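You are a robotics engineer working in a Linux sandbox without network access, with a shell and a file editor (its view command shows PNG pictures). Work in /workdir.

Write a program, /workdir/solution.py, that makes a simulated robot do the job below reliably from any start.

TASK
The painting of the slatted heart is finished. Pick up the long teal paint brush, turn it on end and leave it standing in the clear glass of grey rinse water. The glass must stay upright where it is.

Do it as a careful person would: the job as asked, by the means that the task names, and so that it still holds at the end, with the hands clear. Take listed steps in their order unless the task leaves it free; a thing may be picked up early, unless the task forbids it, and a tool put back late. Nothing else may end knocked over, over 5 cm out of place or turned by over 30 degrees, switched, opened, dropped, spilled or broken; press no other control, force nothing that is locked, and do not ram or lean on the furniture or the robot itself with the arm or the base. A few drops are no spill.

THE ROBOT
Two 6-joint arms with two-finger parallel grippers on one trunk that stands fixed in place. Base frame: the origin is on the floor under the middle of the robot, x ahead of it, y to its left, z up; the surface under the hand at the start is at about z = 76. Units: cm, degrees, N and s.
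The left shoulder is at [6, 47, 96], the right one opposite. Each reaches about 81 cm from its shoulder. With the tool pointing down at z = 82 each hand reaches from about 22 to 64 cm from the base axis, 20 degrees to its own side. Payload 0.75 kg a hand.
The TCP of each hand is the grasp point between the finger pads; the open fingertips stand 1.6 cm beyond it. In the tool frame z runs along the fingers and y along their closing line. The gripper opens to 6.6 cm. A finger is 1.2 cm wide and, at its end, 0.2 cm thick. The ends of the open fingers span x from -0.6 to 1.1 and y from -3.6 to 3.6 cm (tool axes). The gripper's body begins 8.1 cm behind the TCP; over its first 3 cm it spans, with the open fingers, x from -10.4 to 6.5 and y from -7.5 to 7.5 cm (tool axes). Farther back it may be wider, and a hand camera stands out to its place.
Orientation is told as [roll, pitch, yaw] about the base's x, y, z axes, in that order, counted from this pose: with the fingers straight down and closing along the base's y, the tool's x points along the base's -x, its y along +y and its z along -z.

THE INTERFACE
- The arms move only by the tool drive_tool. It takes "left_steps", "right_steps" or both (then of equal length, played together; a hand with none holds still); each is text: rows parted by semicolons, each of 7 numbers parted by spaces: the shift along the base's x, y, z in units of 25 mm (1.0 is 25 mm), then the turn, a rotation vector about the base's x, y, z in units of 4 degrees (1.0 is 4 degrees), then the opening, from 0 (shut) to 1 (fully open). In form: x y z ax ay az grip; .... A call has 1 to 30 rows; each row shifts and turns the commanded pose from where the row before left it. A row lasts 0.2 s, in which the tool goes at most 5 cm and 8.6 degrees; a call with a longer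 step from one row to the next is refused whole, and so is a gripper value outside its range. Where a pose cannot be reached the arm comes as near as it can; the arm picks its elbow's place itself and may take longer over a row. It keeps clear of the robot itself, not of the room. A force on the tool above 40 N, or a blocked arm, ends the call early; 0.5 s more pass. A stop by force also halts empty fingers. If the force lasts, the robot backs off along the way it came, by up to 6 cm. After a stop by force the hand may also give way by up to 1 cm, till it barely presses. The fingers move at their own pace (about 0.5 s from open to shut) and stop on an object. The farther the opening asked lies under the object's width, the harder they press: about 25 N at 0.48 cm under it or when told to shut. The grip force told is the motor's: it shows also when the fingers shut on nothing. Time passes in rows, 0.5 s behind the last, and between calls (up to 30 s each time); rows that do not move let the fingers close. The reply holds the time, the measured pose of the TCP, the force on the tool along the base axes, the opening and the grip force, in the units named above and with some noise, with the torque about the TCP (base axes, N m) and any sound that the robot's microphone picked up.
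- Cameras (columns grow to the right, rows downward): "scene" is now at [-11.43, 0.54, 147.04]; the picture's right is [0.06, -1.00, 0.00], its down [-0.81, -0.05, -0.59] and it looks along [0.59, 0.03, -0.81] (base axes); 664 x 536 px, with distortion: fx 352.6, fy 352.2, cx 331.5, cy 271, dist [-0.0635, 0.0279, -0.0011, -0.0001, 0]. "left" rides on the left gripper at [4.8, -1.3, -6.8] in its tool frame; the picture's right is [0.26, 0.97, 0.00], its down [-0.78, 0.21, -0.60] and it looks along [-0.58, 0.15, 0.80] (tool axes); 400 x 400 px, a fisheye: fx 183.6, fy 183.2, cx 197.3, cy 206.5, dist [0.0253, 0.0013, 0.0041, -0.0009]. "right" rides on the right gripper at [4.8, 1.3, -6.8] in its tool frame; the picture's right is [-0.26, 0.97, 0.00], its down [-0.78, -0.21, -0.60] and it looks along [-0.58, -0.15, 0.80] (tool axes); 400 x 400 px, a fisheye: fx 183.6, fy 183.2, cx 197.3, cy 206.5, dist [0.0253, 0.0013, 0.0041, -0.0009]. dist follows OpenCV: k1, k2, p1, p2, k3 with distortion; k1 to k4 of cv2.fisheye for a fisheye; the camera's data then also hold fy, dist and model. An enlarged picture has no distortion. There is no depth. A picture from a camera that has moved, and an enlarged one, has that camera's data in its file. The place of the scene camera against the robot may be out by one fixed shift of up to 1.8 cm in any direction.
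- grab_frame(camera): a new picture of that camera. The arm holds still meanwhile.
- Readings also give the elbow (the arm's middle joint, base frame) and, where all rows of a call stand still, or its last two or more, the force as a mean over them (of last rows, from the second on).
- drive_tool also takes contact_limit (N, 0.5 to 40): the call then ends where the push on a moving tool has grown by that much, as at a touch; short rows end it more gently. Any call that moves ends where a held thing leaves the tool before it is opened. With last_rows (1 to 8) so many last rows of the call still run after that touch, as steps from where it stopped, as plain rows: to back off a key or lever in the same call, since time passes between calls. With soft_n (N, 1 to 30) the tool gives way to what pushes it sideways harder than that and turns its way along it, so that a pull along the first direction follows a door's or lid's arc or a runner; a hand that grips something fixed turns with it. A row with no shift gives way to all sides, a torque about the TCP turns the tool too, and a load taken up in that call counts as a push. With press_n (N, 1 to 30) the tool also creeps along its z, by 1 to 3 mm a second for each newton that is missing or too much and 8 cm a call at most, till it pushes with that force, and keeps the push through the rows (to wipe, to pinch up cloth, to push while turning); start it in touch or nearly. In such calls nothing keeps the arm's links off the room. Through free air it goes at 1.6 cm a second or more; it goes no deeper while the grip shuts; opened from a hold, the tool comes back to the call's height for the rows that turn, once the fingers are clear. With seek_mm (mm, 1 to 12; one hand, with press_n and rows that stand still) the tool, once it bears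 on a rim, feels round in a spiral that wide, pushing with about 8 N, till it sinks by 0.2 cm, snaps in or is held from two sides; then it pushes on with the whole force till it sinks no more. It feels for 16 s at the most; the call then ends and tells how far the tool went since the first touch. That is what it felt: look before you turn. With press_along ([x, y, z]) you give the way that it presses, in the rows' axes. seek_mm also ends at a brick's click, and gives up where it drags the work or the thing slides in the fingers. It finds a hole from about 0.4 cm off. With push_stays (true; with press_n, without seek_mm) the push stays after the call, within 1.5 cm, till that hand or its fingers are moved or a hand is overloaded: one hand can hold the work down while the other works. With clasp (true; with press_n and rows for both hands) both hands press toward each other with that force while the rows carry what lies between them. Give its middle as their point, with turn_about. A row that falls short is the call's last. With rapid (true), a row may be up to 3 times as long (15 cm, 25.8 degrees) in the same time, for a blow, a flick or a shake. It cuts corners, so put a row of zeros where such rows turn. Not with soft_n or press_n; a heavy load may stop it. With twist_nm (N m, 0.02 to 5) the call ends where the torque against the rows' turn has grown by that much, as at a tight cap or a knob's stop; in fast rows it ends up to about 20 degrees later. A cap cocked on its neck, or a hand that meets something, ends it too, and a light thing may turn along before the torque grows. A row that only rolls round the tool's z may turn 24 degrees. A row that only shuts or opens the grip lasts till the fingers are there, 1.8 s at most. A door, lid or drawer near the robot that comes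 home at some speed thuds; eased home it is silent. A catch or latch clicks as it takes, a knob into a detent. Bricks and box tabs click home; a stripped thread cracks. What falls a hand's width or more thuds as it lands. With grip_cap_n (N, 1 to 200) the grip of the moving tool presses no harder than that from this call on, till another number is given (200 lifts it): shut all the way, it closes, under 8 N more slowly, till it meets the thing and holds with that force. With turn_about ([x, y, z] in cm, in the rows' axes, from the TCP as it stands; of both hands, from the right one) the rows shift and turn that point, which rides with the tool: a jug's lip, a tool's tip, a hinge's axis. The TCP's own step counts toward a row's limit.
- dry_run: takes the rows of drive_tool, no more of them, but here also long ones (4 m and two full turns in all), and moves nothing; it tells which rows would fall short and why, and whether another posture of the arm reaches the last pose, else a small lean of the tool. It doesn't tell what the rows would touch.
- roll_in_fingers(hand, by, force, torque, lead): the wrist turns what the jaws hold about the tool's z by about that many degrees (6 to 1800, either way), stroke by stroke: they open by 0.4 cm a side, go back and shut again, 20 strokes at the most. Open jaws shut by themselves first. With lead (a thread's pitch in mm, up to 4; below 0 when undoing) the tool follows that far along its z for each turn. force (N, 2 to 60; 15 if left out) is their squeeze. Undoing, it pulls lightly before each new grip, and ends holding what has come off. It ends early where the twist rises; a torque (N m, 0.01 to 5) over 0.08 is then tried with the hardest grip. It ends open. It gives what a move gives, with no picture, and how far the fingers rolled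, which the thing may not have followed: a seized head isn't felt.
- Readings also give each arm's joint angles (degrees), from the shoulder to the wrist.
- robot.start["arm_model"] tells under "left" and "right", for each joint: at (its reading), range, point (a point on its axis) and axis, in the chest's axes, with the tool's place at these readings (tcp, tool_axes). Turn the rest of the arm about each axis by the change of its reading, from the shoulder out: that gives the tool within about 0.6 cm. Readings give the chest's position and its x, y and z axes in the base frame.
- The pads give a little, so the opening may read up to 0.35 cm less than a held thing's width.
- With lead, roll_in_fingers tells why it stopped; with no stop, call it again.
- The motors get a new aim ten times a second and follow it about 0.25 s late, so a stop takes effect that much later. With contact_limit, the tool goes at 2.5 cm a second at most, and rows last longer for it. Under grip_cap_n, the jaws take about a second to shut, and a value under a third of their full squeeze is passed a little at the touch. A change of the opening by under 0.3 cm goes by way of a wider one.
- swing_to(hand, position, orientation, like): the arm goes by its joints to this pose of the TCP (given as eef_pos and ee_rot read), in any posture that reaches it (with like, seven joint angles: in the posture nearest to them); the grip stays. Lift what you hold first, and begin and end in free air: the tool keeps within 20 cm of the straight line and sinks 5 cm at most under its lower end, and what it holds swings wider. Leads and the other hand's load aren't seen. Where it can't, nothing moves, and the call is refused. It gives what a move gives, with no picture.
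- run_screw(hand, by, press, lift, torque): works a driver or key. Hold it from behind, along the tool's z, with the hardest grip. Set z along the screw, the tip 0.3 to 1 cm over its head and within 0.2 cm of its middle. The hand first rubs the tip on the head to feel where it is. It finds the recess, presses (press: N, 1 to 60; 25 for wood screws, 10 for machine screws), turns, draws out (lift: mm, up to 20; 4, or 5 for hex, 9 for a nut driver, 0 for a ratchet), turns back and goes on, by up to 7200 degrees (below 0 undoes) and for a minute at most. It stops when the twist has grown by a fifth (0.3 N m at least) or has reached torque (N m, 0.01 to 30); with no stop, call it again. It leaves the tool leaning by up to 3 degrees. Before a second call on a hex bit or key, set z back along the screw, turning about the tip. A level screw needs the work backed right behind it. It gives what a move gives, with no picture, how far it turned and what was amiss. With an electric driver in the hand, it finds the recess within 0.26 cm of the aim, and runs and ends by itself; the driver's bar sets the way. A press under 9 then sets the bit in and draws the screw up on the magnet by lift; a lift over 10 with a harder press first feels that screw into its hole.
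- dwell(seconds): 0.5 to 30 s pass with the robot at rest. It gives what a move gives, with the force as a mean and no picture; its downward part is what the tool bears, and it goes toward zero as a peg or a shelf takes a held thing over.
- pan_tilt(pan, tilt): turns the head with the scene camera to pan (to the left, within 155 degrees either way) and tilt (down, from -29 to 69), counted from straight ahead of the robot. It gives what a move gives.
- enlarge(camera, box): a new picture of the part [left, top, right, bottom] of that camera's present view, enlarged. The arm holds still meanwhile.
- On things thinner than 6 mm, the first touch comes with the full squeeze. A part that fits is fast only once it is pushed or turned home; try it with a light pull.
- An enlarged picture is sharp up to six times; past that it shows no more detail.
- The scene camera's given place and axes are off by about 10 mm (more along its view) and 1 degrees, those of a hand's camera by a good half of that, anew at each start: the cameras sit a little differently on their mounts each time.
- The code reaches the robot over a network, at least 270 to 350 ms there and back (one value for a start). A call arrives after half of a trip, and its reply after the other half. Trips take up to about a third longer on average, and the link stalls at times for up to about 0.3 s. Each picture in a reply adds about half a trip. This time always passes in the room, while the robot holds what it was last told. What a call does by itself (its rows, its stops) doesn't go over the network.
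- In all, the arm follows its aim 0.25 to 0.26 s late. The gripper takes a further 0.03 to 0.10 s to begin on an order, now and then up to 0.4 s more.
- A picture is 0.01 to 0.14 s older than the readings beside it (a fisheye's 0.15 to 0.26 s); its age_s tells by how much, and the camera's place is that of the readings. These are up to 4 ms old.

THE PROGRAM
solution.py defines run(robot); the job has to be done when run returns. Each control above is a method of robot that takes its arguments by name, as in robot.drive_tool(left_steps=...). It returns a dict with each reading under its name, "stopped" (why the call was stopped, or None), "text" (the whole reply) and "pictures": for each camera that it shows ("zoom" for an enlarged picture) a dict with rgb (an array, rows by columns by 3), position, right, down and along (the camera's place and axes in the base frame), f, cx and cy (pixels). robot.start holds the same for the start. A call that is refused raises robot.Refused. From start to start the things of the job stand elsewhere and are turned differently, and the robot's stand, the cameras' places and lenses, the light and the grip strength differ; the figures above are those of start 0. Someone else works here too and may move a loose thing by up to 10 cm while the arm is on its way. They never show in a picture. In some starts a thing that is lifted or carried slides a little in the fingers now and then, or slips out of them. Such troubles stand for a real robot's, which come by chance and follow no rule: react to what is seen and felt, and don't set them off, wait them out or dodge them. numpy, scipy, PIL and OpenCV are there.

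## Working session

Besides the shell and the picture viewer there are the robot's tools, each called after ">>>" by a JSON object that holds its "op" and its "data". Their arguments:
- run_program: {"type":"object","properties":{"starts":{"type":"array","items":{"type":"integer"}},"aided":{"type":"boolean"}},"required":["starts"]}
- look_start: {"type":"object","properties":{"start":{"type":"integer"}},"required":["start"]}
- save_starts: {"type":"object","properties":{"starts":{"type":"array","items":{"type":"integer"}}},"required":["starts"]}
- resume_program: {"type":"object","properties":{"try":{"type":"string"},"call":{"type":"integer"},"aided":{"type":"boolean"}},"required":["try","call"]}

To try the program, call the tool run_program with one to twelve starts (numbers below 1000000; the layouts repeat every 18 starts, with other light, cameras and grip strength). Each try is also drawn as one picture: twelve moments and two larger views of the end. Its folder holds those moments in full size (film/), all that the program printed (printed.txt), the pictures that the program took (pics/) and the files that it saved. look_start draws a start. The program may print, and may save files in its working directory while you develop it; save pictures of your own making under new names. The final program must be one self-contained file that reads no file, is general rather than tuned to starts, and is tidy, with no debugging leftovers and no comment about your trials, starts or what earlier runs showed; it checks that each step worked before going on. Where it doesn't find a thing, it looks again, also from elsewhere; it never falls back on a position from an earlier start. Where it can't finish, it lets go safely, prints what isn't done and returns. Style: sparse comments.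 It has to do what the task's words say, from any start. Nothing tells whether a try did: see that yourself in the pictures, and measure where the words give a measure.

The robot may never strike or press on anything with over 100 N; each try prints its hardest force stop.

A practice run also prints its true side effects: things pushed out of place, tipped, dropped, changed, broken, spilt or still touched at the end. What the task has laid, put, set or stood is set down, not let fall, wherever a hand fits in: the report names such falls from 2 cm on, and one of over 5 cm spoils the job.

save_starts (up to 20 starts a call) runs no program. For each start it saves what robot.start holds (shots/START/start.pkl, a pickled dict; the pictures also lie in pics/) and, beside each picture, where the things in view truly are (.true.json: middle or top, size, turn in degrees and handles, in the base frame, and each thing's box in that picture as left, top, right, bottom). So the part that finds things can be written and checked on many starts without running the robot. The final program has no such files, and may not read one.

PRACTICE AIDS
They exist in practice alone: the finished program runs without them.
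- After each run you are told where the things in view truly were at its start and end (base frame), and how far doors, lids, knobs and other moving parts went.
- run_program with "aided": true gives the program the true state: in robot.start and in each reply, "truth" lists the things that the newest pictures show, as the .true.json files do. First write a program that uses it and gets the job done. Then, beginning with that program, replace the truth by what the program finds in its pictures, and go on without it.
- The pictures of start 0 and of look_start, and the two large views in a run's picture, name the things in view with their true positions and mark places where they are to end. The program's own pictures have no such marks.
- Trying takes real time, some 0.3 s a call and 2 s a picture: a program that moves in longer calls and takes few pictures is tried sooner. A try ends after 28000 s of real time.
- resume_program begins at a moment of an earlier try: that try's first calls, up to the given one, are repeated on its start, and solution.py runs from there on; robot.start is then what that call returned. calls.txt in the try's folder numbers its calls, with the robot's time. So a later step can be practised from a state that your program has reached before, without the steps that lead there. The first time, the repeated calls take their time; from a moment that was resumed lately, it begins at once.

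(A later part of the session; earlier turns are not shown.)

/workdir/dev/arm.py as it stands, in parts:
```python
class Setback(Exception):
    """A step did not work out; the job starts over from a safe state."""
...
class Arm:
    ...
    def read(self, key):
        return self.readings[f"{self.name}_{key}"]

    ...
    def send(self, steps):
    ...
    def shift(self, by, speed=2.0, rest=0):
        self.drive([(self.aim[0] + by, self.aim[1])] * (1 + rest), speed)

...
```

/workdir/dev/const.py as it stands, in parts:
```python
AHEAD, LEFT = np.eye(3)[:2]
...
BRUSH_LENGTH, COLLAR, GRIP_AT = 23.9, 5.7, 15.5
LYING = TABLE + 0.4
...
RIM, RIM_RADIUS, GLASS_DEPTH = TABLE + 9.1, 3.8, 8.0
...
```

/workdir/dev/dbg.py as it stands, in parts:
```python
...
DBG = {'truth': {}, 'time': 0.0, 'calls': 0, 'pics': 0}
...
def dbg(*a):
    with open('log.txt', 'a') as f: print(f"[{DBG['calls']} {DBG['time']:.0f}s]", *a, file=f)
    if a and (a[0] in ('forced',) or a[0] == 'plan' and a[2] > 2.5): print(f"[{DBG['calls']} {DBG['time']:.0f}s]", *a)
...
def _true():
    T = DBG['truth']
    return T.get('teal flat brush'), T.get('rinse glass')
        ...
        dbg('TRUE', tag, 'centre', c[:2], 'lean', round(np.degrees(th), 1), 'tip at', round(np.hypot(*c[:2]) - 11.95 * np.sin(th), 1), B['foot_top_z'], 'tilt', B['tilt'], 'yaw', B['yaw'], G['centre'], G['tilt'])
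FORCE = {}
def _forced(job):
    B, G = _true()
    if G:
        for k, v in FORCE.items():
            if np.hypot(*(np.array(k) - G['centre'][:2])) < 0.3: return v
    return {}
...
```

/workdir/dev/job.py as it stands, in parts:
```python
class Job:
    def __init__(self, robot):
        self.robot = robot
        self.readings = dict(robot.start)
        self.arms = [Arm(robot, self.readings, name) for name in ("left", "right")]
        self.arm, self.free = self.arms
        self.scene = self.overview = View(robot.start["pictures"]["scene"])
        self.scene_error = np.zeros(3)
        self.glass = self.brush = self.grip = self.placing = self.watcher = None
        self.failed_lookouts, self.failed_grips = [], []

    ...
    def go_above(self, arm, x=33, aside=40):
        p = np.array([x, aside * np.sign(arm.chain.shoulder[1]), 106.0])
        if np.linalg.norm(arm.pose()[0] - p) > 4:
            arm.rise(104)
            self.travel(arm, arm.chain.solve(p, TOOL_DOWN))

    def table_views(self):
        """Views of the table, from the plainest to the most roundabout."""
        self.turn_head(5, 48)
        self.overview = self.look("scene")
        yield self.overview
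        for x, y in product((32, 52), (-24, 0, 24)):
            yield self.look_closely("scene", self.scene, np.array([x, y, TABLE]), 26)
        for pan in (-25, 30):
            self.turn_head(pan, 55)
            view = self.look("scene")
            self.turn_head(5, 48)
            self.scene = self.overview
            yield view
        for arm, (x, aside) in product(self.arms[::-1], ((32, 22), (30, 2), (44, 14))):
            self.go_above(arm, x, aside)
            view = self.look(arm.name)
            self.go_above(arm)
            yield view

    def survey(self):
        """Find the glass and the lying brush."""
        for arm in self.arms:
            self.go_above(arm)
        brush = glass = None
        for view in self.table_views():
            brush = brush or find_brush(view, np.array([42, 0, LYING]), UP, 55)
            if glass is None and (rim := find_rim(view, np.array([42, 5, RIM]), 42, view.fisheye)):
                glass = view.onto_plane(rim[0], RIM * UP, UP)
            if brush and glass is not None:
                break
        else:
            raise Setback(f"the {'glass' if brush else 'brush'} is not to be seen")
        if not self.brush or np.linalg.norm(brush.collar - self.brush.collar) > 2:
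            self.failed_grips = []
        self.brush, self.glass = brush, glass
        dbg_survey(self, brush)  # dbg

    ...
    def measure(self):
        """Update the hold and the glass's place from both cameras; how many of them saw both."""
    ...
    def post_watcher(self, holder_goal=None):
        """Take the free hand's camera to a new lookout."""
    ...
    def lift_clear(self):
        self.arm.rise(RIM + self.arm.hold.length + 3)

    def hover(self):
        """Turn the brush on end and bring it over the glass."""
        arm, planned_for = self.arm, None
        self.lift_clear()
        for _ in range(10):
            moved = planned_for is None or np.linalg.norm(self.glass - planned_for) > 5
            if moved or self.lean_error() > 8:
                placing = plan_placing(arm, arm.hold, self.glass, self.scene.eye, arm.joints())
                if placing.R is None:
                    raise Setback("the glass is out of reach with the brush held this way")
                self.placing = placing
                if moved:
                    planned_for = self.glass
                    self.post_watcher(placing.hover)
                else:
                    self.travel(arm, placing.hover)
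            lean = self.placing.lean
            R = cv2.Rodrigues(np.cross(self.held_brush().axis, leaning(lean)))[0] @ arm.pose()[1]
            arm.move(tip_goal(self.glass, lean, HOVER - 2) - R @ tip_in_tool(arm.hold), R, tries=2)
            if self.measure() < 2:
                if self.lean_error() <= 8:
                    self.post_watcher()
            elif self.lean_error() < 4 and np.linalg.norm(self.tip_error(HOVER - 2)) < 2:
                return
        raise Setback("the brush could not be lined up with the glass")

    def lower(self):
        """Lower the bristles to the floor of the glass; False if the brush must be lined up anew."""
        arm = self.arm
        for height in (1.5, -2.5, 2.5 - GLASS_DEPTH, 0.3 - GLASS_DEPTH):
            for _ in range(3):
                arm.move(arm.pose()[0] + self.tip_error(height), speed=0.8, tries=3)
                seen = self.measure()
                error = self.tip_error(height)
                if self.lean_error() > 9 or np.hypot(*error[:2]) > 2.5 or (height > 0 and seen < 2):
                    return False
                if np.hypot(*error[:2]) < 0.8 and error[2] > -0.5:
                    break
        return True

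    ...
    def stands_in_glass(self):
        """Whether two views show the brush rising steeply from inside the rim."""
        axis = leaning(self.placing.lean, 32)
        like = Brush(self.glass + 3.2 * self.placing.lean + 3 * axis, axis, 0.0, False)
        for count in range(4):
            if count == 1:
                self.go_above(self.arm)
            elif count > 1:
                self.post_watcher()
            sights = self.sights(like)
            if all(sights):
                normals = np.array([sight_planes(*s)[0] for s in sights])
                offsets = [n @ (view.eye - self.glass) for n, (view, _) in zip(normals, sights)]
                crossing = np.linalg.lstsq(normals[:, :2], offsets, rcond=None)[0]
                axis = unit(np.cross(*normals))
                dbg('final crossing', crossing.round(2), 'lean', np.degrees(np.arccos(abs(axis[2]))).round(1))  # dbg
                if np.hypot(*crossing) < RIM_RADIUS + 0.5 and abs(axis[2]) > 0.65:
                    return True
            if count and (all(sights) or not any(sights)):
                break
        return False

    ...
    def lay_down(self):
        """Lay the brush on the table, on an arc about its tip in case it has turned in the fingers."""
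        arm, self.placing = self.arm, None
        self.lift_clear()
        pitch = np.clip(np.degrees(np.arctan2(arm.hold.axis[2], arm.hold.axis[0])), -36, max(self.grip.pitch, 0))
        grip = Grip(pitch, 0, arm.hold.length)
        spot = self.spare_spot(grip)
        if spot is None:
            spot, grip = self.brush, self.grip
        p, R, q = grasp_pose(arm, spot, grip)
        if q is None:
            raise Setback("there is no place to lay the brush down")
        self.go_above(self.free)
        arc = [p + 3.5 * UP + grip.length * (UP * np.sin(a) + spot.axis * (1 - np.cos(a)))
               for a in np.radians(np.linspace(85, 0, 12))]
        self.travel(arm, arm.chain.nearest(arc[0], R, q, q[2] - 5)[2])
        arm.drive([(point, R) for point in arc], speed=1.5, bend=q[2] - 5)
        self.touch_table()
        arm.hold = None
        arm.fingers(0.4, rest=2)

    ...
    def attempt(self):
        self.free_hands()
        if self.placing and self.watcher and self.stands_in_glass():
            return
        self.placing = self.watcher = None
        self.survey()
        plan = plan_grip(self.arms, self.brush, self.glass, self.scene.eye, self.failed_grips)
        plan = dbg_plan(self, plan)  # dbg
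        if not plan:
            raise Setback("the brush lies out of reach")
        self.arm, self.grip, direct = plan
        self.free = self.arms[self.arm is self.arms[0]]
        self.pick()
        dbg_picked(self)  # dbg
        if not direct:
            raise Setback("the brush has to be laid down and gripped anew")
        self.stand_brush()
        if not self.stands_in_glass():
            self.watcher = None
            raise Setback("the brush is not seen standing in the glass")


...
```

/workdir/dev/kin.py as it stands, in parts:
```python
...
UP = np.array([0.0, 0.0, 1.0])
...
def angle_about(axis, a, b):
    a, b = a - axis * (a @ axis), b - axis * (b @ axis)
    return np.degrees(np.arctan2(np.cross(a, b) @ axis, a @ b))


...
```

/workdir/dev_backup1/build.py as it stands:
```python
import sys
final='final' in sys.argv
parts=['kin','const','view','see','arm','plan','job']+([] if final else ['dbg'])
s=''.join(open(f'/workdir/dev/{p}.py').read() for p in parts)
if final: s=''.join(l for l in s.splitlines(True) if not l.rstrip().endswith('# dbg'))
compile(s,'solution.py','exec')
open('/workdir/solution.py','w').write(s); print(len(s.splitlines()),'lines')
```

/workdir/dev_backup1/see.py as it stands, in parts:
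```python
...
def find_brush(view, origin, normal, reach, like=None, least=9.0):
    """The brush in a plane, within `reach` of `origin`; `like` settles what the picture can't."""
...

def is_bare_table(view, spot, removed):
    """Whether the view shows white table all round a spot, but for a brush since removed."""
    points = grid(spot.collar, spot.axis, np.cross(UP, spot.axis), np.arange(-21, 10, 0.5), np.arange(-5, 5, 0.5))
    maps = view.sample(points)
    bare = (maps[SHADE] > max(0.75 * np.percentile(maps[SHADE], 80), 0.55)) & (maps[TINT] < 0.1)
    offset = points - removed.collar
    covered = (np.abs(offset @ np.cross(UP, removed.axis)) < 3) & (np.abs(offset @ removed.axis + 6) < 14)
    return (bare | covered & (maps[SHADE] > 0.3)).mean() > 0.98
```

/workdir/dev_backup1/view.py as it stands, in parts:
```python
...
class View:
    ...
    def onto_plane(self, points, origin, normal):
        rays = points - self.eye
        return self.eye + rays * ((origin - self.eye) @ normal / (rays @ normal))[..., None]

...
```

```bash
cd /workdir; grep -l "left the tool\|slipped out" runs/*/printed.txt; for f in $(grep -l "left the tool\|slipped out" runs/02*/printed.txt); do d=$(dirname $f); echo $d; [ -f $d/log.txt ] && awk '/ mv / {split($0,a," w "); split(a[2],b," "); if (prev>0.4 && prev<0.9 && b[1]<0.25) {print substr(last,1,150); print substr($0,1,150)}; prev=b[1]; last=$0}' $d/log.txt; done; grep -h "measure tip" runs/02[5-9]*/log.txt | python3 -c "
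import sys,re
for l in sys.stdin:
    h=[float(x) for x in re.search(r'hold \[(.*?)\]',l)[1].split()]
    if abs(h[2])>0.3: print(l[:160])" | head
```

```text
runs/003_start12/printed.txt
runs/020_start1/printed.txt
runs/021_start16/printed.txt
runs/025_start17/printed.txt
runs/027_start28/printed.txt
runs/029_start60/printed.txt
runs/020_start1
runs/021_start16
runs/025_start17
[128 266s]    mv left [34.95  4.83 79.67] lag [-0.78  1.   -2.6 ] [ 3.  3. -0.] F [-0.8, -0.3, -9.3] w 0.62 28.7 [56, 45, 72, 0, 66, -80] 
[129 270s]    mv left [35.45  3.9  96.45] lag [ 0.45 -1.01 -8.39] [ 5.  5. -0.] F [2.8, -5.5, 5.2] w 0.01 22.8 [56, 38, 52, 0, 93, -80] stopped in row
runs/027_start28
[29 49s]    mv right [ 44.96 -20.38  80.39] lag [-1.02 -0.69 -1.79] [-3.  2.  0.] F [-3.3, -2.2, -9.7] w 0.66 30.3 [34, 37, 85, 0, 61, 116] 
[30 52s]    mv right [ 46.01 -19.77 104.74] lag [ 0.03 -0.08 -0.86] [-2.  1.  0.] F [-11.6, -8.6, -10.3] w 0.0 23.8 [34, 28, 52, 0, 101, 116] 
runs/029_start60
[20 34s]    mv right [ 32.22 -15.02  80.97] lag [-0.8  -0.75 -1.24] [-3.  2.  0.] F [-2.1, -1.8, -9.5] w 0.66 30.5 [50, 27, 102, 0, 54, 169] 
[21 36s]    mv right [ 32.78 -14.47  92.53] lag [ -0.24  -0.2  -13.07] [-2.  1.  0.] F [2.1, 1.8, 6.2] w 0.0 23.4 [50, 17, 93, 0, 71, 169] stopped in 
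```

```bash
cd /workdir; for d in 003_start12 020_start1 021_start16; do echo == $d; grep -n -B5 -m1 "left the tool\|slipped out" runs/$d/printed.txt | cut -c1-170; done; ls runs | wc -l
```

```text
== 003_start12
16-21.6 shut right p [ 43.73 -15.43  77.69] err [-0.37  0.07  0.39] [-0.3  0.5  0.4] F [-8.03, -5.75, 16.42] w 2.31 0.0 q [ 39.9  41.9  82.    0.2  56.7 129.3] stopped in
17-   pic shut right [('teal flat brush', [43.8, -11.3, 76.4], 88.0, 33, [75.3, 77.6]), ('rinse glass', [41.7, 11.1, 80.6], -150.0, 0, [76.0, 85.2])]
18-24.1 lift right p [ 43.68 -15.68  82.1 ] err [-0.42 -0.18 -1.5 ] [-1.   1.2 -0.1] F [-2.6, -0.5, -8.7] w 0.01 16.3 q [3.970e+01 3.800e+01 7.960e+01 1.000e-01 6.460e+01
19-   pic lift right [('teal flat brush', [43.4, -12.0, 76.4], 89.0, 20, [75.4, 77.5]), ('rinse glass', [41.7, 11.1, 80.6], -150.0, 0, [76.0, 85.2])]
20-   pic lift scene [('teal flat brush', [43.4, -12.0, 76.4], 89.0, 20, [75.4, 77.5]), ('rinse glass', [41.7, 11.1, 80.6], -150.0, 0, [76.0, 85.2])]
21:26.4 lift2 right p [ 43.83 -15.62  82.61] err [ -0.27  -0.12 -18.99] [-0.8  1.  -0.1] F [5.1, 4.3, 1.5] w 0.01 16.9 q [3.960e+01 3.760e+01 7.920e+01 1.000e-01 6.500e+0
== 020_start1
41-[34 61s]    mv right [ 43.03 -20.55  77.66] lag [-0.17 -0.09  0.26] [-0. -1.  0.] F [0.9, -0.2, 3.5] w 3.31 0.1 [36, 36, 94, 0, 50, 76] 
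42-[35 61s] hand look [ 39.78 -17.6   76.4 ] 139.2 score 16.3 False lateral 0.11 ([41.2, -18.3, 76.4], 139.0)
43-[36 62s]    mv right [ 43.03 -20.55  77.66] lag [-0.17 -0.09  0.26] [-0. -1.  0.] F [8.3, 5.5, 4.3] w 1.65 0.6 [36, 36, 94, 0, 50, 76] 
44-[37 64s]    mv right [ 43.03 -20.53  77.65] lag [-0.17 -0.07  0.25] [-0. -1.  0.] F [7.7, 5.4, 3.6] w 0.65 19.5 [36, 36, 94, 0, 50, 76] 
45-[38 66s]    mv right [ 42.39 -20.97  80.83] lag [-0.81 -0.51 -1.57] [-1.  1.  0.] F [-1.1, -0.1, -9.4] w 0.66 19.9 [36, 32, 93, 0, 57, 76] 
46:[39 68s]    mv right [ 43.12 -20.46  95.09] lag [-0.08  0.   -8.91] [-1.  1.  0.] F [1.8, 1.1, 5.7] w 0.0 14.4 [36, 22, 80, 0, 80, 76] stopped in row 9 (right hand): t
== 021_start16
33-[26 50s]    mv right [ 35.94 -25.25  77.6 ] lag [-0.13 -0.12  0.63] [-0. -1. -0.] F [0.0, 0.7, 5.2] w 3.3 0.1 [36, 25, 116, 0, 39, 98] 
34-[27 50s] hand look [ 34.37 -22.37  76.4 ] 118.1 score 16.8 False lateral -0.03 ([34.5, -22.1, 76.4], 119.0)
35-[28 52s]    mv right [ 35.9  -25.28  77.61] lag [-0.17 -0.15  0.64] [-0. -1. -0.] F [0.0, -0.5, 5.1] w 1.63 0.7 [36, 25, 116, 0, 40, 98] 
36-[29 53s]    mv right [ 35.86 -25.3   77.59] lag [-0.21 -0.17  0.62] [-0. -1. -0.] F [-3.7, -2.3, 4.0] w 0.66 32.8 [36, 25, 116, 0, 40, 98] 
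37-[30 55s]    mv right [ 35.16 -25.72  81.16] lag [-0.91 -0.59 -0.81] [-1.  1. -0.] F [-2.3, -1.1, -9.9] w 0.66 33.2 [36, 20, 115, 0, 48, 98] 
38:[31 58s]    mv right [ 35.73 -25.38  94.77] lag [-0.34 -0.25 -9.23] [-1.  0. -0.] F [3.3, 1.1, 6.8] w 0.01 24.8 [36, 6, 104, 0, 71, 98] stopped in row 9 (right hand): 
78
```

```bash
cd /workdir/dev; python3 - <<'E'
s=open('see.py').read()
s=s.replace('''def is_bare_table(''','''def crosses_rim(view, brush, glass):
    """Whether a brush that seems to lie on the table might be standing in the glass instead."""
    points = brush.collar - np.linspace(-COLLAR, BRUSH_LENGTH - COLLAR, 24)[:, None] * brush.axis
    return np.linalg.norm(view.onto_plane(points, glass, UP) - glass, axis=1).min() < RIM_RADIUS + 2


def is_bare_table(''')
open('see.py','w').write(s)
s=open('job.py').read()
s=s.replace('''            brush = brush or find_brush(view, np.array([42, 0, LYING]), UP, 55)
''','''            brush = brush or find_brush(view, np.array([42, 0, LYING]), UP, 55)
            brush = dbg_blind(self, view, brush)  # dbg
            if brush and self.placing and crosses_rim(view, brush, self.glass):
                brush = None
''')
s=s.replace('''        self.brush, self.glass = brush, glass
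''','''        self.brush, self.glass, self.placing, self.watcher = brush, glass, None, None
''')
s=s.replace('''        if self.placing and self.watcher and self.stands_in_glass():
            return
        self.placing = self.watcher = None
''','''        if self.placing and self.stands_in_glass():
            return
''')
s=s.replace('''            self.watcher = None
            raise Setback("the brush is not seen''','''            raise Setback("the brush is not seen''')
s=s.replace('''        for count in range(4):
            if count == 1:
                self.go_above(self.arm)
            elif count > 1:
                self.post_watcher()
''','''        for count in range(0 if self.watcher else 2, 4):
            if count > 0:
                self.go_above(self.arm)
            if count > 1:
                self.post_watcher()
''')
s=s.replace('''                if np.hypot(*crossing) < RIM_RADIUS + 0.5 and abs(axis[2]) > 0.65:
''','''                if dbg_deny(self): break  # dbg
                if np.hypot(*crossing) < RIM_RADIUS + 0.5 and abs(axis[2]) > 0.65:
''')
s=s.replace('''            if self.measure() < 2:
                if self.lean''','''            dbg_hover(self)  # dbg
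            if self.measure() < 2:
                if self.lean''')
s=s.replace('''                seen = self.measure()
''','''                dbg_hover(self, height)  # dbg
                seen = self.measure()
''')
s=s.replace('''        self.go_above(self.free)
        arc''','''        self.go_above(self.free)
        arc''')
s=s.replace('''        """Views of the table, from the plainest to the most roundabout."""
''','''        """Views of the table, from the plainest to the most roundabout."""
        self.watcher = None
''')
s=s.replace("self.brush, self.glass, self.placing, self.watcher = brush, glass, None, None","self.brush, self.glass, self.placing = brush, glass, None")
s=s.replace('''        """Views of the table, from the plainest to the most roundabout."""
        self.watcher = None
''','''        """Views of the table, from the plainest to the most roundabout."""
''')
s=s.replace('''        """Find the glass and the lying brush."""
''','''        """Find the glass and the lying brush."""
        self.watcher = None
''')
open('job.py','w').write(s)
s=open('dbg.py').read()
s+='''    if 'pivot' in f and not DBG.get('pivoted'):
        DBG['pivoted'] = True; arm = job.arm; job.lift_clear(); row = "0 0 0 0 0 0 0"
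        for cap in f['pivot']:
            r = job.robot.drive_tool(**{arm.name + '_steps': ';'.join([row] * 3)}, grip_cap_n=cap)
        r = job.robot.drive_tool(**{arm.name + '_steps': ';'.join([row] * 3)}, grip_cap_n=200); job.readings.update(r)
        job.robot.grab_frame(camera='scene'); dbg('forced', 'pivot', _true()[0]['foot_top_z'], arm.read('grip_width'))
def dbg_hover(job, height=None):
    f = _forced(job); arm = job.arm
    if 'drop' in f and not DBG.get('dropped') and f['drop'][0] == height:
        DBG['dropped'] = True; arm.shift(np.array(f['drop'][1], float))
        job.robot.drive_tool(**{arm.name + '_steps': "0 0 0 0 0 0 0.3;0 0 0 0 0 0 0.3"}); dbg('forced', 'drop')
        arm.send([arm.aim] * 3)
def dbg_blind(job, view, brush):
    f = _forced(job); DBG['views'] = DBG.get('views', 0) + 1
    dbg('  table view', DBG['views'], brush and (brush.collar - 6.25 * brush.axis, round(angle_about(UP, AHEAD, brush.axis)), round(float(brush.score), 1)), brush and job.placing and crosses_rim(view, brush, job.glass))
    return None if DBG['views'] <= f.get('blind', 0) else brush
def dbg_deny(job):
    DBG['denied'] = DBG.get('denied', 0) + 1
    return DBG['denied'] <= _forced(job).get('deny', 0)
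'''
s=s.replace("FORCE = {}","""FORCE = {(41.2,13.2): dict(pivot=[1]), (40.0,12.7): dict(pivot=[2]), (40.3,10.6): dict(drop=(None,(0,0,0))), (32.6,19.9): dict(drop=(None,(0,-7,0))),
 (37.3,8.2): dict(drop=(-2.5,(0,0,0))), (32.5,8.2): dict(blind=9), (43.9,12.9): dict(deny=2), (42.9,8.5): dict(blind=1)}""")
open('dbg.py','w').write(s)
E
python3 build.py
```

```text
1240 lines
```

>>> {"op": "run_program", "data": {"starts": [1,2,3,4,5,6,7,8], "aided": true}}

```text
start 1: the program ran to its end; ended at 159 s after 91 calls; force stops 1, the hardest at 40 N; side effects: none; picture: runs/030_start1/film.png
truly, at the start (base frame, cm): teal flat brush middle [38.0, -10.4, 76.4], turned 139.0 degrees; rinse glass middle [41.2, 13.2, 80.6], turned -104.0 degrees
truly, at the end (base frame, cm): teal flat brush middle [45.5, 13.0, 86.7], turned 174.0 degrees; rinse glass middle [41.2, 13.2, 80.6], turned -104.0 degrees; small wooden heart middle [62.9, 36.0, 76.3], turned -80.0 degrees; fine brush middle [69.9, 9.1, 76.4], turned -2.0 degrees; pine plaque middle [68.0, 22.0, 76.6], turned -90.0 degrees; wide brush middle [71.0, 4.6, 76.5], turned 2.0 degrees; wooden star middle [69.3, 42.6, 76.3], turned -70.0 degrees
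[25 38s] forced pivot [87.2, 110.7] 0.55
Setback: the glass is out of reach with the brush held this way
Setback: right arm: stopped in row 9 (right hand): the force on the tool passed its limit at 40 N (the readings are from after the stop); the commanded pose is now the measured one
The brush stands in the glass.

start 2: the program ran to its end; ended at 104 s after 68 calls; force stops 0; side effects: none; picture: runs/030_start2/film.png
truly, at the start (base frame, cm): teal flat brush middle [42.7, -15.9, 76.4], turned 4.0 degrees; rinse glass middle [40.0, 12.7, 80.6], turned 31.0 degrees
truly, at the end (base frame, cm): teal flat brush middle [39.4, 8.5, 86.7], turned 82.0 degrees; rinse glass middle [40.0, 12.7, 80.6], turned 31.0 degrees; small wooden heart middle [62.9, 46.0, 76.3], turned -80.0 degrees; pine plaque middle [68.0, 32.0, 76.6], turned -90.0 degrees
[25 40s] forced pivot [89.6, 111.2] 0.66
The brush stands in the glass.

start 3: the program ran to its end; ended at 100 s after 64 calls; force stops 0; side effects: teal brush was dropped, not set down; picture: runs/030_start3/film.png
truly, at the start (base frame, cm): teal flat brush middle [37.0, -18.7, 76.4], turned -116.0 degrees; rinse glass middle [40.3, 10.6, 80.6], turned 13.0 degrees; pine plaque middle [58.0, 22.0, 76.6], turned -90.0 degrees; fine brush middle [59.9, 9.1, 76.4], turned -2.0 degrees; small wooden heart middle [52.9, 36.0, 76.3], turned -80.0 degrees; wide brush middle [61.0, 4.6, 76.5], turned 2.0 degrees
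truly, at the end (base frame, cm): teal flat brush middle [39.3, 6.5, 86.8], turned 71.0 degrees; rinse glass middle [40.3, 10.6, 80.6], turned 13.0 degrees; small wooden heart middle [52.9, 36.0, 76.3], turned -80.0 degrees; pine plaque middle [58.0, 22.0, 76.6], turned -90.0 degrees; wide brush middle [61.0, 4.6, 76.5], turned 2.0 degrees; fine brush middle [59.9, 9.1, 76.4], turned -2.0 degrees; wooden star middle [59.3, 42.6, 76.3], turned -70.0 degrees; white paint lid middle [73.4, -10.3, 76.6], turned -90.0 degrees; wooden tag middle [66.0, 37.0, 76.3], turned -102.0 degrees; slatted wooden heart middle [67.9, -26.8, 76.4], turned 154.0 degrees; red paint lid middle [78.4, -6.9, 76.6], turned -90.0 degrees; sanding block middle [70.0, 20.0, 77.4], turned -85.0 degrees; red paint jar middle [82.0, 3.0, 79.7], turned -70.0 degrees
Setback: right arm: stopped in row 10 (right hand): the held thing left the tool; the commanded pose is now the measured one
[53 86s] forced drop
Setback: the brush slipped out of the fingers
The brush stands in the glass.

start 4: the program ran to its end; ended at 182 s after 113 calls; force stops 0; side effects: none; picture: runs/030_start4/film.png
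truly, at the start (base frame, cm): teal flat brush middle [32.5, -10.7, 76.4], turned -75.0 degrees; rinse glass middle [32.6, 19.9, 80.6], turned -139.0 degrees; fine brush middle [59.9, 9.1, 76.4], turned -2.0 degrees; wide brush middle [61.0, 4.6, 76.5], turned 2.0 degrees
truly, at the end (base frame, cm): teal flat brush middle [36.1, 21.9, 86.7], turned -162.0 degrees; rinse glass middle [32.0, 20.7, 80.6], turned -139.0 degrees; fine brush middle [59.9, 9.1, 76.4], turned -2.0 degrees; wide brush middle [61.0, 4.6, 76.5], turned 2.0 degrees; small wooden heart middle [52.9, 36.0, 76.3], turned -80.0 degrees; pine plaque middle [58.0, 22.0, 76.6], turned -90.0 degrees; wooden star middle [59.3, 42.6, 76.3], turned -70.0 degrees; white paint lid middle [73.4, -10.3, 76.6], turned -90.0 degrees; wooden tag middle [66.0, 37.0, 76.3], turned -102.0 degrees; sanding block middle [70.0, 20.0, 77.4], turned -85.0 degrees; slatted wooden heart middle [67.9, -26.8, 76.4], turned 154.0 degrees
[28 51s] forced drop
Setback: the brush slipped out of the fingers
The brush stands in the glass.

start 5: the program ran to its end; ended at 76 s after 47 calls; force stops 0; side effects: none; picture: runs/030_start5/film.png
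truly, at the start (base frame, cm): teal flat brush middle [33.8, -11.1, 76.4], turned -26.0 degrees; rinse glass middle [37.3, 8.2, 80.6], turned -134.0 degrees
truly, at the end (base frame, cm): teal flat brush middle [41.3, 9.7, 86.7], turned -156.0 degrees; rinse glass middle [37.3, 8.2, 80.6], turned -134.0 degrees; small wooden heart middle [57.9, 31.0, 76.3], turned -80.0 degrees; wooden star middle [64.3, 37.6, 76.3], turned -70.0 degrees; fine brush middle [64.9, 4.0, 76.4], turned -2.0 degrees; wide brush middle [66.0, -0.4, 76.5], turned 2.0 degrees; pine plaque middle [63.0, 17.0, 76.6], turned -90.0 degrees; wooden tag middle [71.0, 32.0, 76.3], turned -102.0 degrees
[35 60s] forced drop
Setback: the brush slipped out of the fingers
The brush stands in the glass.

start 6: the program ran to its end; ended at 110 s after 75 calls; force stops 0; side effects: none; picture: runs/030_start6/film.png
truly, at the start (base frame, cm): teal flat brush middle [34.5, -11.9, 76.4], turned 57.0 degrees; rinse glass middle [32.5, 8.2, 80.6], turned 22.0 degrees
truly, at the end (base frame, cm): teal flat brush middle [36.2, 10.2, 86.8], turned -155.0 degrees; rinse glass middle [32.5, 8.2, 80.6], turned 22.0 degrees; fine brush middle [64.9, 4.1, 76.4], turned -2.0 degrees; wide brush middle [66.0, -0.4, 76.5], turned 2.0 degrees; small wooden heart middle [57.9, 31.0, 76.3], turned -80.0 degrees; pine plaque middle [63.0, 17.0, 76.6], turned -90.0 degrees
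The brush stands in the glass.

start 7: the program ran to its end; ended at 168 s after 96 calls; force stops 0; side effects: none; picture: runs/030_start7/film.png
truly, at the start (base frame, cm): teal flat brush middle [32.0, -14.9, 76.4], turned -106.0 degrees; rinse glass middle [43.9, 12.9, 80.6], turned -98.0 degrees; pine plaque middle [63.0, 17.0, 76.6], turned -90.0 degrees; small wooden heart middle [57.9, 31.0, 76.3], turned -80.0 degrees; fine brush middle [64.9, 4.1, 76.4], turned -2.0 degrees
truly, at the end (base frame, cm): teal flat brush middle [48.2, 11.3, 87.2], turned 160.0 degrees; rinse glass middle [43.9, 12.9, 80.6], turned -98.0 degrees; small wooden heart middle [57.9, 31.0, 76.3], turned -80.0 degrees; wooden star middle [64.3, 37.6, 76.3], turned -70.0 degrees; pine plaque middle [63.0, 17.0, 76.6], turned -90.0 degrees; wooden tag middle [71.0, 32.0, 76.3], turned -102.0 degrees
Setback: the brush is not seen standing in the glass
Setback: the brush is not to be seen
The brush stands in the glass.

start 8: the program ran to its end; ended at 86 s after 55 calls; force stops 0; side effects: none; picture: runs/030_start8/film.png
truly, at the start (base frame, cm): teal flat brush middle [32.9, -10.3, 76.4], turned -68.0 degrees; rinse glass middle [42.9, 8.5, 80.6], turned -65.0 degrees
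truly, at the end (base frame, cm): teal flat brush middle [46.9, 6.2, 87.3], turned 156.0 degrees; rinse glass middle [42.9, 8.5, 80.6], turned -65.0 degrees; small wooden heart middle [57.9, 41.0, 76.3], turned -80.0 degrees; pine plaque middle [63.0, 27.0, 76.6], turned -90.0 degrees; fine brush middle [64.9, 14.0, 76.4], turned -2.0 degrees; wooden star middle [64.3, 47.6, 76.3], turned -70.0 degrees; wide brush middle [66.0, 9.6, 76.5], turned 2.0 degrees; wooden tag middle [71.0, 42.0, 76.3], turned -102.0 degrees
The brush stands in the glass.
```

```bash
cd /workdir; grep -v "sight\|fit cost" runs/030_start1/log.txt | sed -n '25,48p' | cut -c1-210; echo; grep -v "sight\|fit cost" runs/030_start4/log.txt | sed -n '32,100p' | grep -v " mv " | cut -c1-200
```

```text
[21 32s]    mv right [ 39.11 -13.08  80.44] lag [-0.65 -0.76 -1.66] [-2.  1. -0.] F [-1.7, -1.9, -8.9] w 0.68 20.0 [46, 37, 85, 0, 60, 86] 
[22 35s]    mv right [ 39.82 -12.29 104.99] lag [ 0.06  0.03 -0.61] [-1.  0.  0.] F [-9.0, -9.3, -8.9] w 0.55 20.2 [46, 28, 52, 0, 101, 86] 
[25 38s] forced pivot [87.2, 110.7] 0.55
[25 38s] order [4.0, 4.0]
[25 38s] travel left rise 0 room [5.0, 5.0, 5.0, 5.0, 5.0] [[33, 38, 105], [34, 37, 104], [34, 35, 103], [34, 34, 102], [34, 32, 102]] [  -0.48  -12.35  126.13   53.51   71.09 -104.73]
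[26 44s]    mv left [ 34.2   32.23 102.24] lag [-0.18  0.2   0.65] [-0.  1. -1.] F [1.4, 0.6, 5.5] w 6.6 0.1 [-1, -12, 125, 53, 74, -104] 
[26 44s] travel right rise 0 room [5.0, 5.0, 5.0, 5.0, 5.0] [[41, -8, 106], [41, -3, 106], [42, 2, 107], [43, 6, 107], [44, 11, 107]] [  49.23   35.14   73.74  122.62   32.31 -104.21]
[27 51s]    mv right [ 43.81  10.51 106.9 ] lag [-0.02 -0.12 -0.47] [-0.  0.  1.] F [-11.6, -14.7, 1.3] w 0.55 20.1 [49, 35, 74, 122, 33, -103] 
[29 52s]    mv right [ 44.08  10.8  106.06] lag [0.22 0.05 0.22] [ 0. -0.  0.] F [2.2, 1.9, 5.2] w 0.55 20.3 [49, 37, 74, 126, 34, -109] 
[30 53s]    mv right [ 43.71  10.75 105.35] lag [0.08 0.17 0.21] [ 0. -0.  0.] F [0.8, 2.2, 4.6] w 0.55 19.8 [49, 37, 75, 126, 35, -108] 
[33 53s] measure tip [ 3.04  1.73 20.35] axis [0.28 0.93 0.25] hold [-0.24  0.04  0.97] 12.88 G [44.6  22.17 88.2 ] centre err [ -4.43 -13.15  -3.81] foot [102.5, 110.0] glass [41.2, 13.2, 80.6] 0
[33 53s] travel left rise 0 room [5.0, 5.0, 5.0, 5.0, 5.0] [[34, 34, 102], [34, 35, 103], [34, 37, 104], [33, 38, 105], [33, 40, 106]] [ 14.51 -15.17 106.17   0.01  89.04  14.46]
[34 62s]    mv left [ 33.01  40.03 105.69] lag [ 0.01  0.03 -0.31] [-1.  1. -0.] F [1.1, 0.8, -7.1] w 6.6 0.0 [14, -15, 106, 1, 89, 14] 
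[34 62s] travel right rise 0 room [5.0, 5.0, 5.0, 5.0, 5.0] [[43, 4, 103], [41, -2, 101], [40, -9, 98], [39, -16, 96], [38, -23, 94]] [ 37.39  11.95  97.83  -0.04  70.24 -52.65]
[35 66s]    mv right [ 38.1  -22.54  93.46] lag [ 0.11  0.04 -0.52] [0. 3. 0.] F [12.9, 9.1, -1.6] w 0.6 19.7 [36, 14, 96, 2, 72, -54] 
[36 69s]    mv right [ 38.08 -13.45  92.66] lag [ 0.08 -2.63 11.51] [ 3. -1.  0.] F [9.7, 11.1, 3.6] w 0.03 18.7 [46, 22, 85, 2, 70, -45] stopped in row 9 (right hand): the force on the tool passed its limit at
[37 70s]    mv right [ 38.07 -13.49  92.67] lag [-0.01 -0.04  0.01] [-0. -0.  0.] F [-0.3, -0.4, -0.3] w 2.6 0.1 [46, 22, 85, 2, 70, -45] 
[38 73s]    mv right [ 38.27 -13.56 104.87] lag [ 0.19 -0.11 -1.13] [-2.  1.  0.] F [-4.3, -3.9, -7.8] w 2.6 0.0 [46, 21, 63, 1, 95, -45] 
[39 74s]    mv right [ 38.35 -13.51 105.03] lag [ 0.27 -0.06 -0.97] [-1.  1.  0.] F [10.9, 11.9, 5.7] w 6.6 0.0 [46, 21, 63, 1, 95, -45] 
[39 74s] travel right rise 0 room [5.0, 5.0, 5.0, 5.0, 5.0] [[37, -19, 106], [36, -24, 106], [35, -29, 106], [34, -35, 106], [33, -40, 106]] [ 14.55 -15.14 106.16   0.01  89.03  14.49]
[40 79s]    mv right [ 33.22 -40.23 106.03] lag [ 0.22 -0.23  0.03] [-1.  1.  1.] F [12.2, 3.4, 6.3] w 6.6 0.1 [14, -14, 105, -1, 90, 14] 
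[41 79s]   table view 2 (array([ 34.22, -26.84,  76.4 ]), 80, 15.6) None
[41 79s] survey brush [ 34.22 -26.84  76.4 ] 80 15.6 glass [39.33 13.05 85.1 ] ([35.4, -27.5, 76.4], 80.0) [41.2, 13.2, 80.6]
[41 79s] plan ('right', Grip(pitch=0, roll=0, length=15.5), np.True_) 1.4

[28 51s] forced drop
[34 59s] TRUE open centre [12.   1.2] lean 84.8 tip at 0.2 [75.7, 78.1] tilt 177 yaw -151.0 [32.6, 19.9, 80.6] 0
[37 64s] TRUE back centre [12.   1.2] lean 84.8 tip at 0.2 [75.7, 78.1] tilt 177 yaw -151.0 [32.6, 19.9, 80.6] 0
[39 64s] final crossing [84.02 38.58] lean 84.5
[39 64s] travel right rise 0 room [5.0, 5.0, 5.0, 5.0, 5.0] [[37, -8, 107], [36, -16, 107], [35, -24, 106], [34, -32, 106], [33, -40, 106]] [ 14.5  -15.14 106.19   0.01  89.    14.45]
[42 72s] final crossing [84.03 38.62] lean 84.5
[42 72s] travel left rise 0 room [5.0, 5.0, 5.0, 5.0, 5.0] [[25, 38, 103], [27, 38, 103], [29, 39, 104], [31, 39, 105], [33, 40, 106]] [ 14.54 -15.11 106.16   0.01  89.    14.5 ]
[44 79s]   table view 2 (array([45.51, 20.71, 76.4 ]), -153, 16.1) True
[45 79s]   table view 3 None None
[46 79s]   table view 4 (array([46.25, 21.02, 76.4 ]), -153, 20.7) True
[47 79s]   table view 5 (array([46.21, 21.  , 76.4 ]), -153, 20.8) True
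[48 79s]   table view 6 None None
[49 79s]   table view 7 (array([46.25, 21.02, 76.4 ]), -153, 20.8) True
[50 79s]   table view 8 (array([46.25, 21.02, 76.4 ]), -153, 20.7) True
[53 88s]   table view 9 (array([46.36, 20.81, 76.4 ]), -153, 19.0) True
[56 92s]   table view 10 (array([45.17, 20.22, 76.4 ]), -154, 16.0) True
[56 92s] travel right rise 0 room [5.0, 5.0, 5.0, 5.0, 5.0] [[33, -36, 106], [33, -33, 106], [32, -29, 106], [32, -26, 106], [32, -22, 106]] [43.84  0.22 89.8   0.03 90.01 43.8 ]
[58 95s] travel right rise 0 room [5.0, 5.0, 5.0, 5.0, 5.0] [[32, -26, 106], [32, -29, 106], [33, -33, 106], [33, -36, 106], [33, -40, 106]] [ 14.5  -15.14 106.19   0.01  89.    14.45]
[59 99s]   table view 11 (array([41.47, 20.65, 76.4 ]), -148, 15.9) False
[59 99s] survey brush [41.47 20.65 76.4 ] -148 15.9 glass [33.41 19.84 85.1 ] ([44.6, 21.1, 76.9], -151.0) [32.6, 19.9, 80.6]
[59 99s] plan ('left', Grip(pitch=0, roll=0, length=18), np.True_) 2.3
[59 99s] travel left rise 0 room [5.0, 5.0, 5.0, 5.0, 5.0] [[36, 37, 103], [38, 34, 100], [41, 30, 97], [44, 27, 95], [47, 24, 92]] [29.68 25.19 82.25  0.04 72.58 61.41]
[61 103s] hand look [44.23 22.98 76.4 ] -155.8 score 20.5 True lateral -0.31 ([44.6, 21.1, 76.9], -151.0)
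[63 106s] hand look [43.88 22.8  76.4 ] -156.4 score 16.8 False lateral -0.04 ([44.6, 21.1, 76.9], -151.0)
[73 119s] hand look [44.17 22.66 76.4 ] -156.7 score 14.8 False lateral -0.27 ([44.6, 21.1, 76.9], -151.0)
[77 128s] order [4.0, 4.0]
[77 128s] travel right rise 0 room [5.0, 5.0, 5.0, 5.0, 5.0] [[35, -33, 105], [37, -25, 105], [39, -18, 104], [40, -11, 104], [42, -4, 103]] [ 35.64  34.21  56.46  46.26  81.65 -81.42]
[78 133s] travel left rise 0 room [5.0, 5.0, 5.0, 5.0, 5.0] [[47, 25, 108], [46, 24, 108], [44, 24, 109], [43, 23, 109], [41, 23, 110]] [  7.1    5.13 116.36  95.66  80.78 -98.99]
[84 142s] measure tip [ 4.01 -4.56  8.68] axis [-0.32 -0.44 -0.84] hold [0.91 0.01 0.41] 17.27 G [31.5  18.52 84.83] centre err [-0.21 -0.13 -0.26] foot [93.7, 114.6] glass [32.0, 20.7, 80.6] 0
[84 142s] travel left rise 0 room [5.0, 5.0, 5.0, 5.0, 5.0] [[40, 22, 108], [39, 22, 109], [39, 22, 109], [38, 21, 109], [37, 21, 109]] [ 14.16  -5.51 114.27  72.61  68.92 -76.92]
[89 149s] measure tip [-2.05 -0.89  6.89] axis [-0.43 -0.1  -0.9 ] hold [ 0.91 -0.05  0.42] 16.76 G [31.92 18.93 84.83] centre err [-0.12 -0.12 -0.48] foot [92.0, 114.3] glass [32.0, 20.7, 80.6] 0
[93 154s] measure tip [-0.31 -0.17  1.06] axis [-0.4  -0.1  -0.91] hold [ 0.91 -0.04  0.42] 16.62 G [31.72 18.99 85.04] centre err [-0.12 -0.2  -0.25] foot [86.0, 108.6] glass [32.0, 20.7, 80.6] 0
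```

View /workdir/runs/030_start4/film.png

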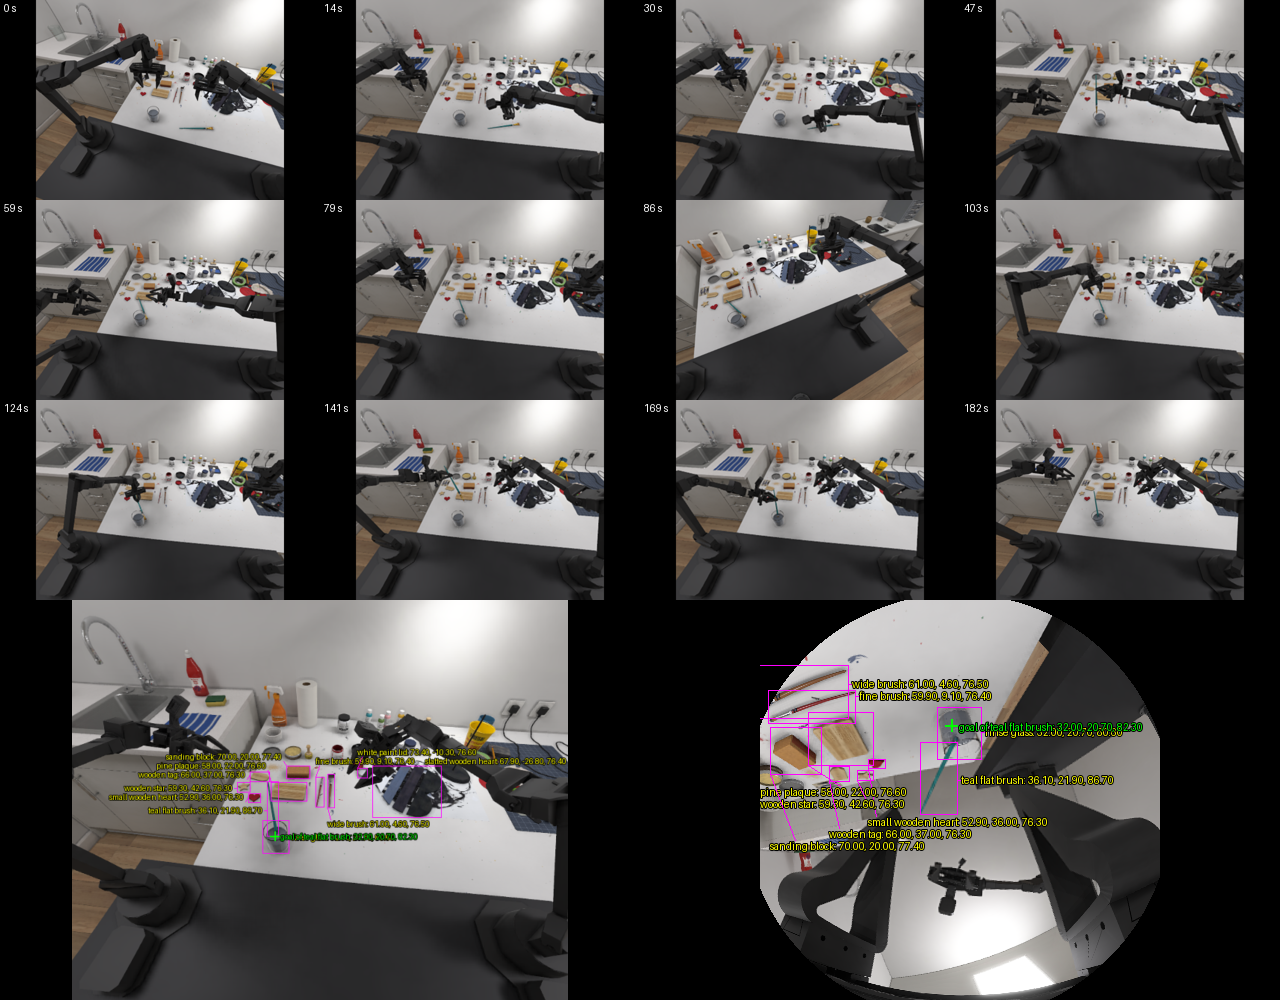

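```bash
cd /workdir; grep "sight\|fit cost" runs/030_start1/log.txt | head -5 | cut -c1-200; grep "sight\|fit cost\|measure" runs/030_start2/log.txt | head -9 | cut -c1-200; ls runs/030_start1/pics/*.png | head -14; cat dev/mont.py
```

```text
[31 53s]   sight scene f 1328 rim [ 2.71 -0.81 -1.12] [-0.  0.] (8.9, False)
[32 53s]   sight left f 284 rim [3.11 0.39 0.47] [-0.01  0.01] None
[33 53s]   sight left f 184 rim [3.09 0.16 0.22] [-0.01  0.01] (10.8, False)
[33 53s]   fit cost 21.0 n 2
[63 122s]   sight scene f 1353 rim [ 0.13 -0.02 -1.27] [-0.  0.] (16.1, True)
[31 56s]   sight scene f 1324 rim [1.45 0.66 0.83] [-0.  0.] (13.6, True)
[32 56s]   sight left f 283 rim [-0.07  1.11 -0.31] [0.05 0.02] (8.7, True)
[32 56s]   fit cost 2.9 n 2
[32 56s] measure tip [ 3.5  11.58 12.24] axis [ 0.04  0.89 -0.46] hold [ 0.5  -0.02  0.87] 16.05 G [41.11 13.48 85.76] centre err [-0.53 -0.04  0.1 ] foot [96.6, 108.8] glass [40.0, 12.7, 80.6] 0
[36 63s]   sight scene f 1324 rim [-0.33 -0.87  0.1 ] [-0. -0.] (12.9, True)
[37 63s]   sight left f 275 rim [-1.88 -0.49 -0.95] [0.05 0.02] (13.0, True)
[37 63s]   fit cost 3.1 n 2
[37 63s] measure tip [0.17 2.05 7.49] axis [-0.03  0.43 -0.9 ] hold [0.47 0.01 0.88] 15.65 G [40.76 12.91 84.89] centre err [-0.12  0.12 -0.13] foot [92.4, 114.7] glass [40.0, 12.7, 80.6] 0
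[41 70s]   sight scene f 1466 rim [-0.02 -0.3   0.98] [-0.  0.] (11.1, True)
runs/030_start1/pics/000_left.png
runs/030_start1/pics/000_right.png
runs/030_start1/pics/000_scene.png
runs/030_start1/pics/005_scene.png
runs/030_start1/pics/007_right.png
runs/030_start1/pics/011_right.png
runs/030_start1/pics/022_right.png
runs/030_start1/pics/030_scene.png
runs/030_start1/pics/035_left.png
runs/030_start1/pics/038_zoom.png
runs/030_start1/pics/039_zoom.png
runs/030_start1/pics/040_left.png
runs/030_start1/pics/051_scene.png
runs/030_start1/pics/054_right.png
import sys
from PIL import Image, ImageDraw
def mont(files,out,cols=3,size=None,label=True):
    ims=[Image.open(f).convert('RGB') if isinstance(f,str) else Image.fromarray(f) for f in files]
    if size: ims=[i.resize((size,int(i.height*size/i.width)),Image.LANCZOS) for i in ims]
    w=max(i.width for i in ims);h=max(i.height for i in ims)
    rows=(len(ims)+cols-1)//cols
    W=Image.new('RGB',(w*cols,h*rows))
    for k,i in enumerate(ims):
        W.paste(i,((k%cols)*w,(k//cols)*h))
        if label and isinstance(files[k],str): ImageDraw.Draw(W).text(((k%cols)*w+3,(k//cols)*h+3),'/'.join(files[k].split('/')[-3::2]),fill=(255,0,0))
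    W.save(out)
if __name__=='__main__':
    mont(sys.argv[4:],sys.argv[1],int(sys.argv[2]),int(sys.argv[3]) or None)
```

```bash
cd /workdir; P=runs/030_start1/pics; python3 dev/mont.py /tmp/m.png 3 400 $P/038_zoom.png $P/039_zoom.png $P/040_left.png
```

```text
(no output)
```

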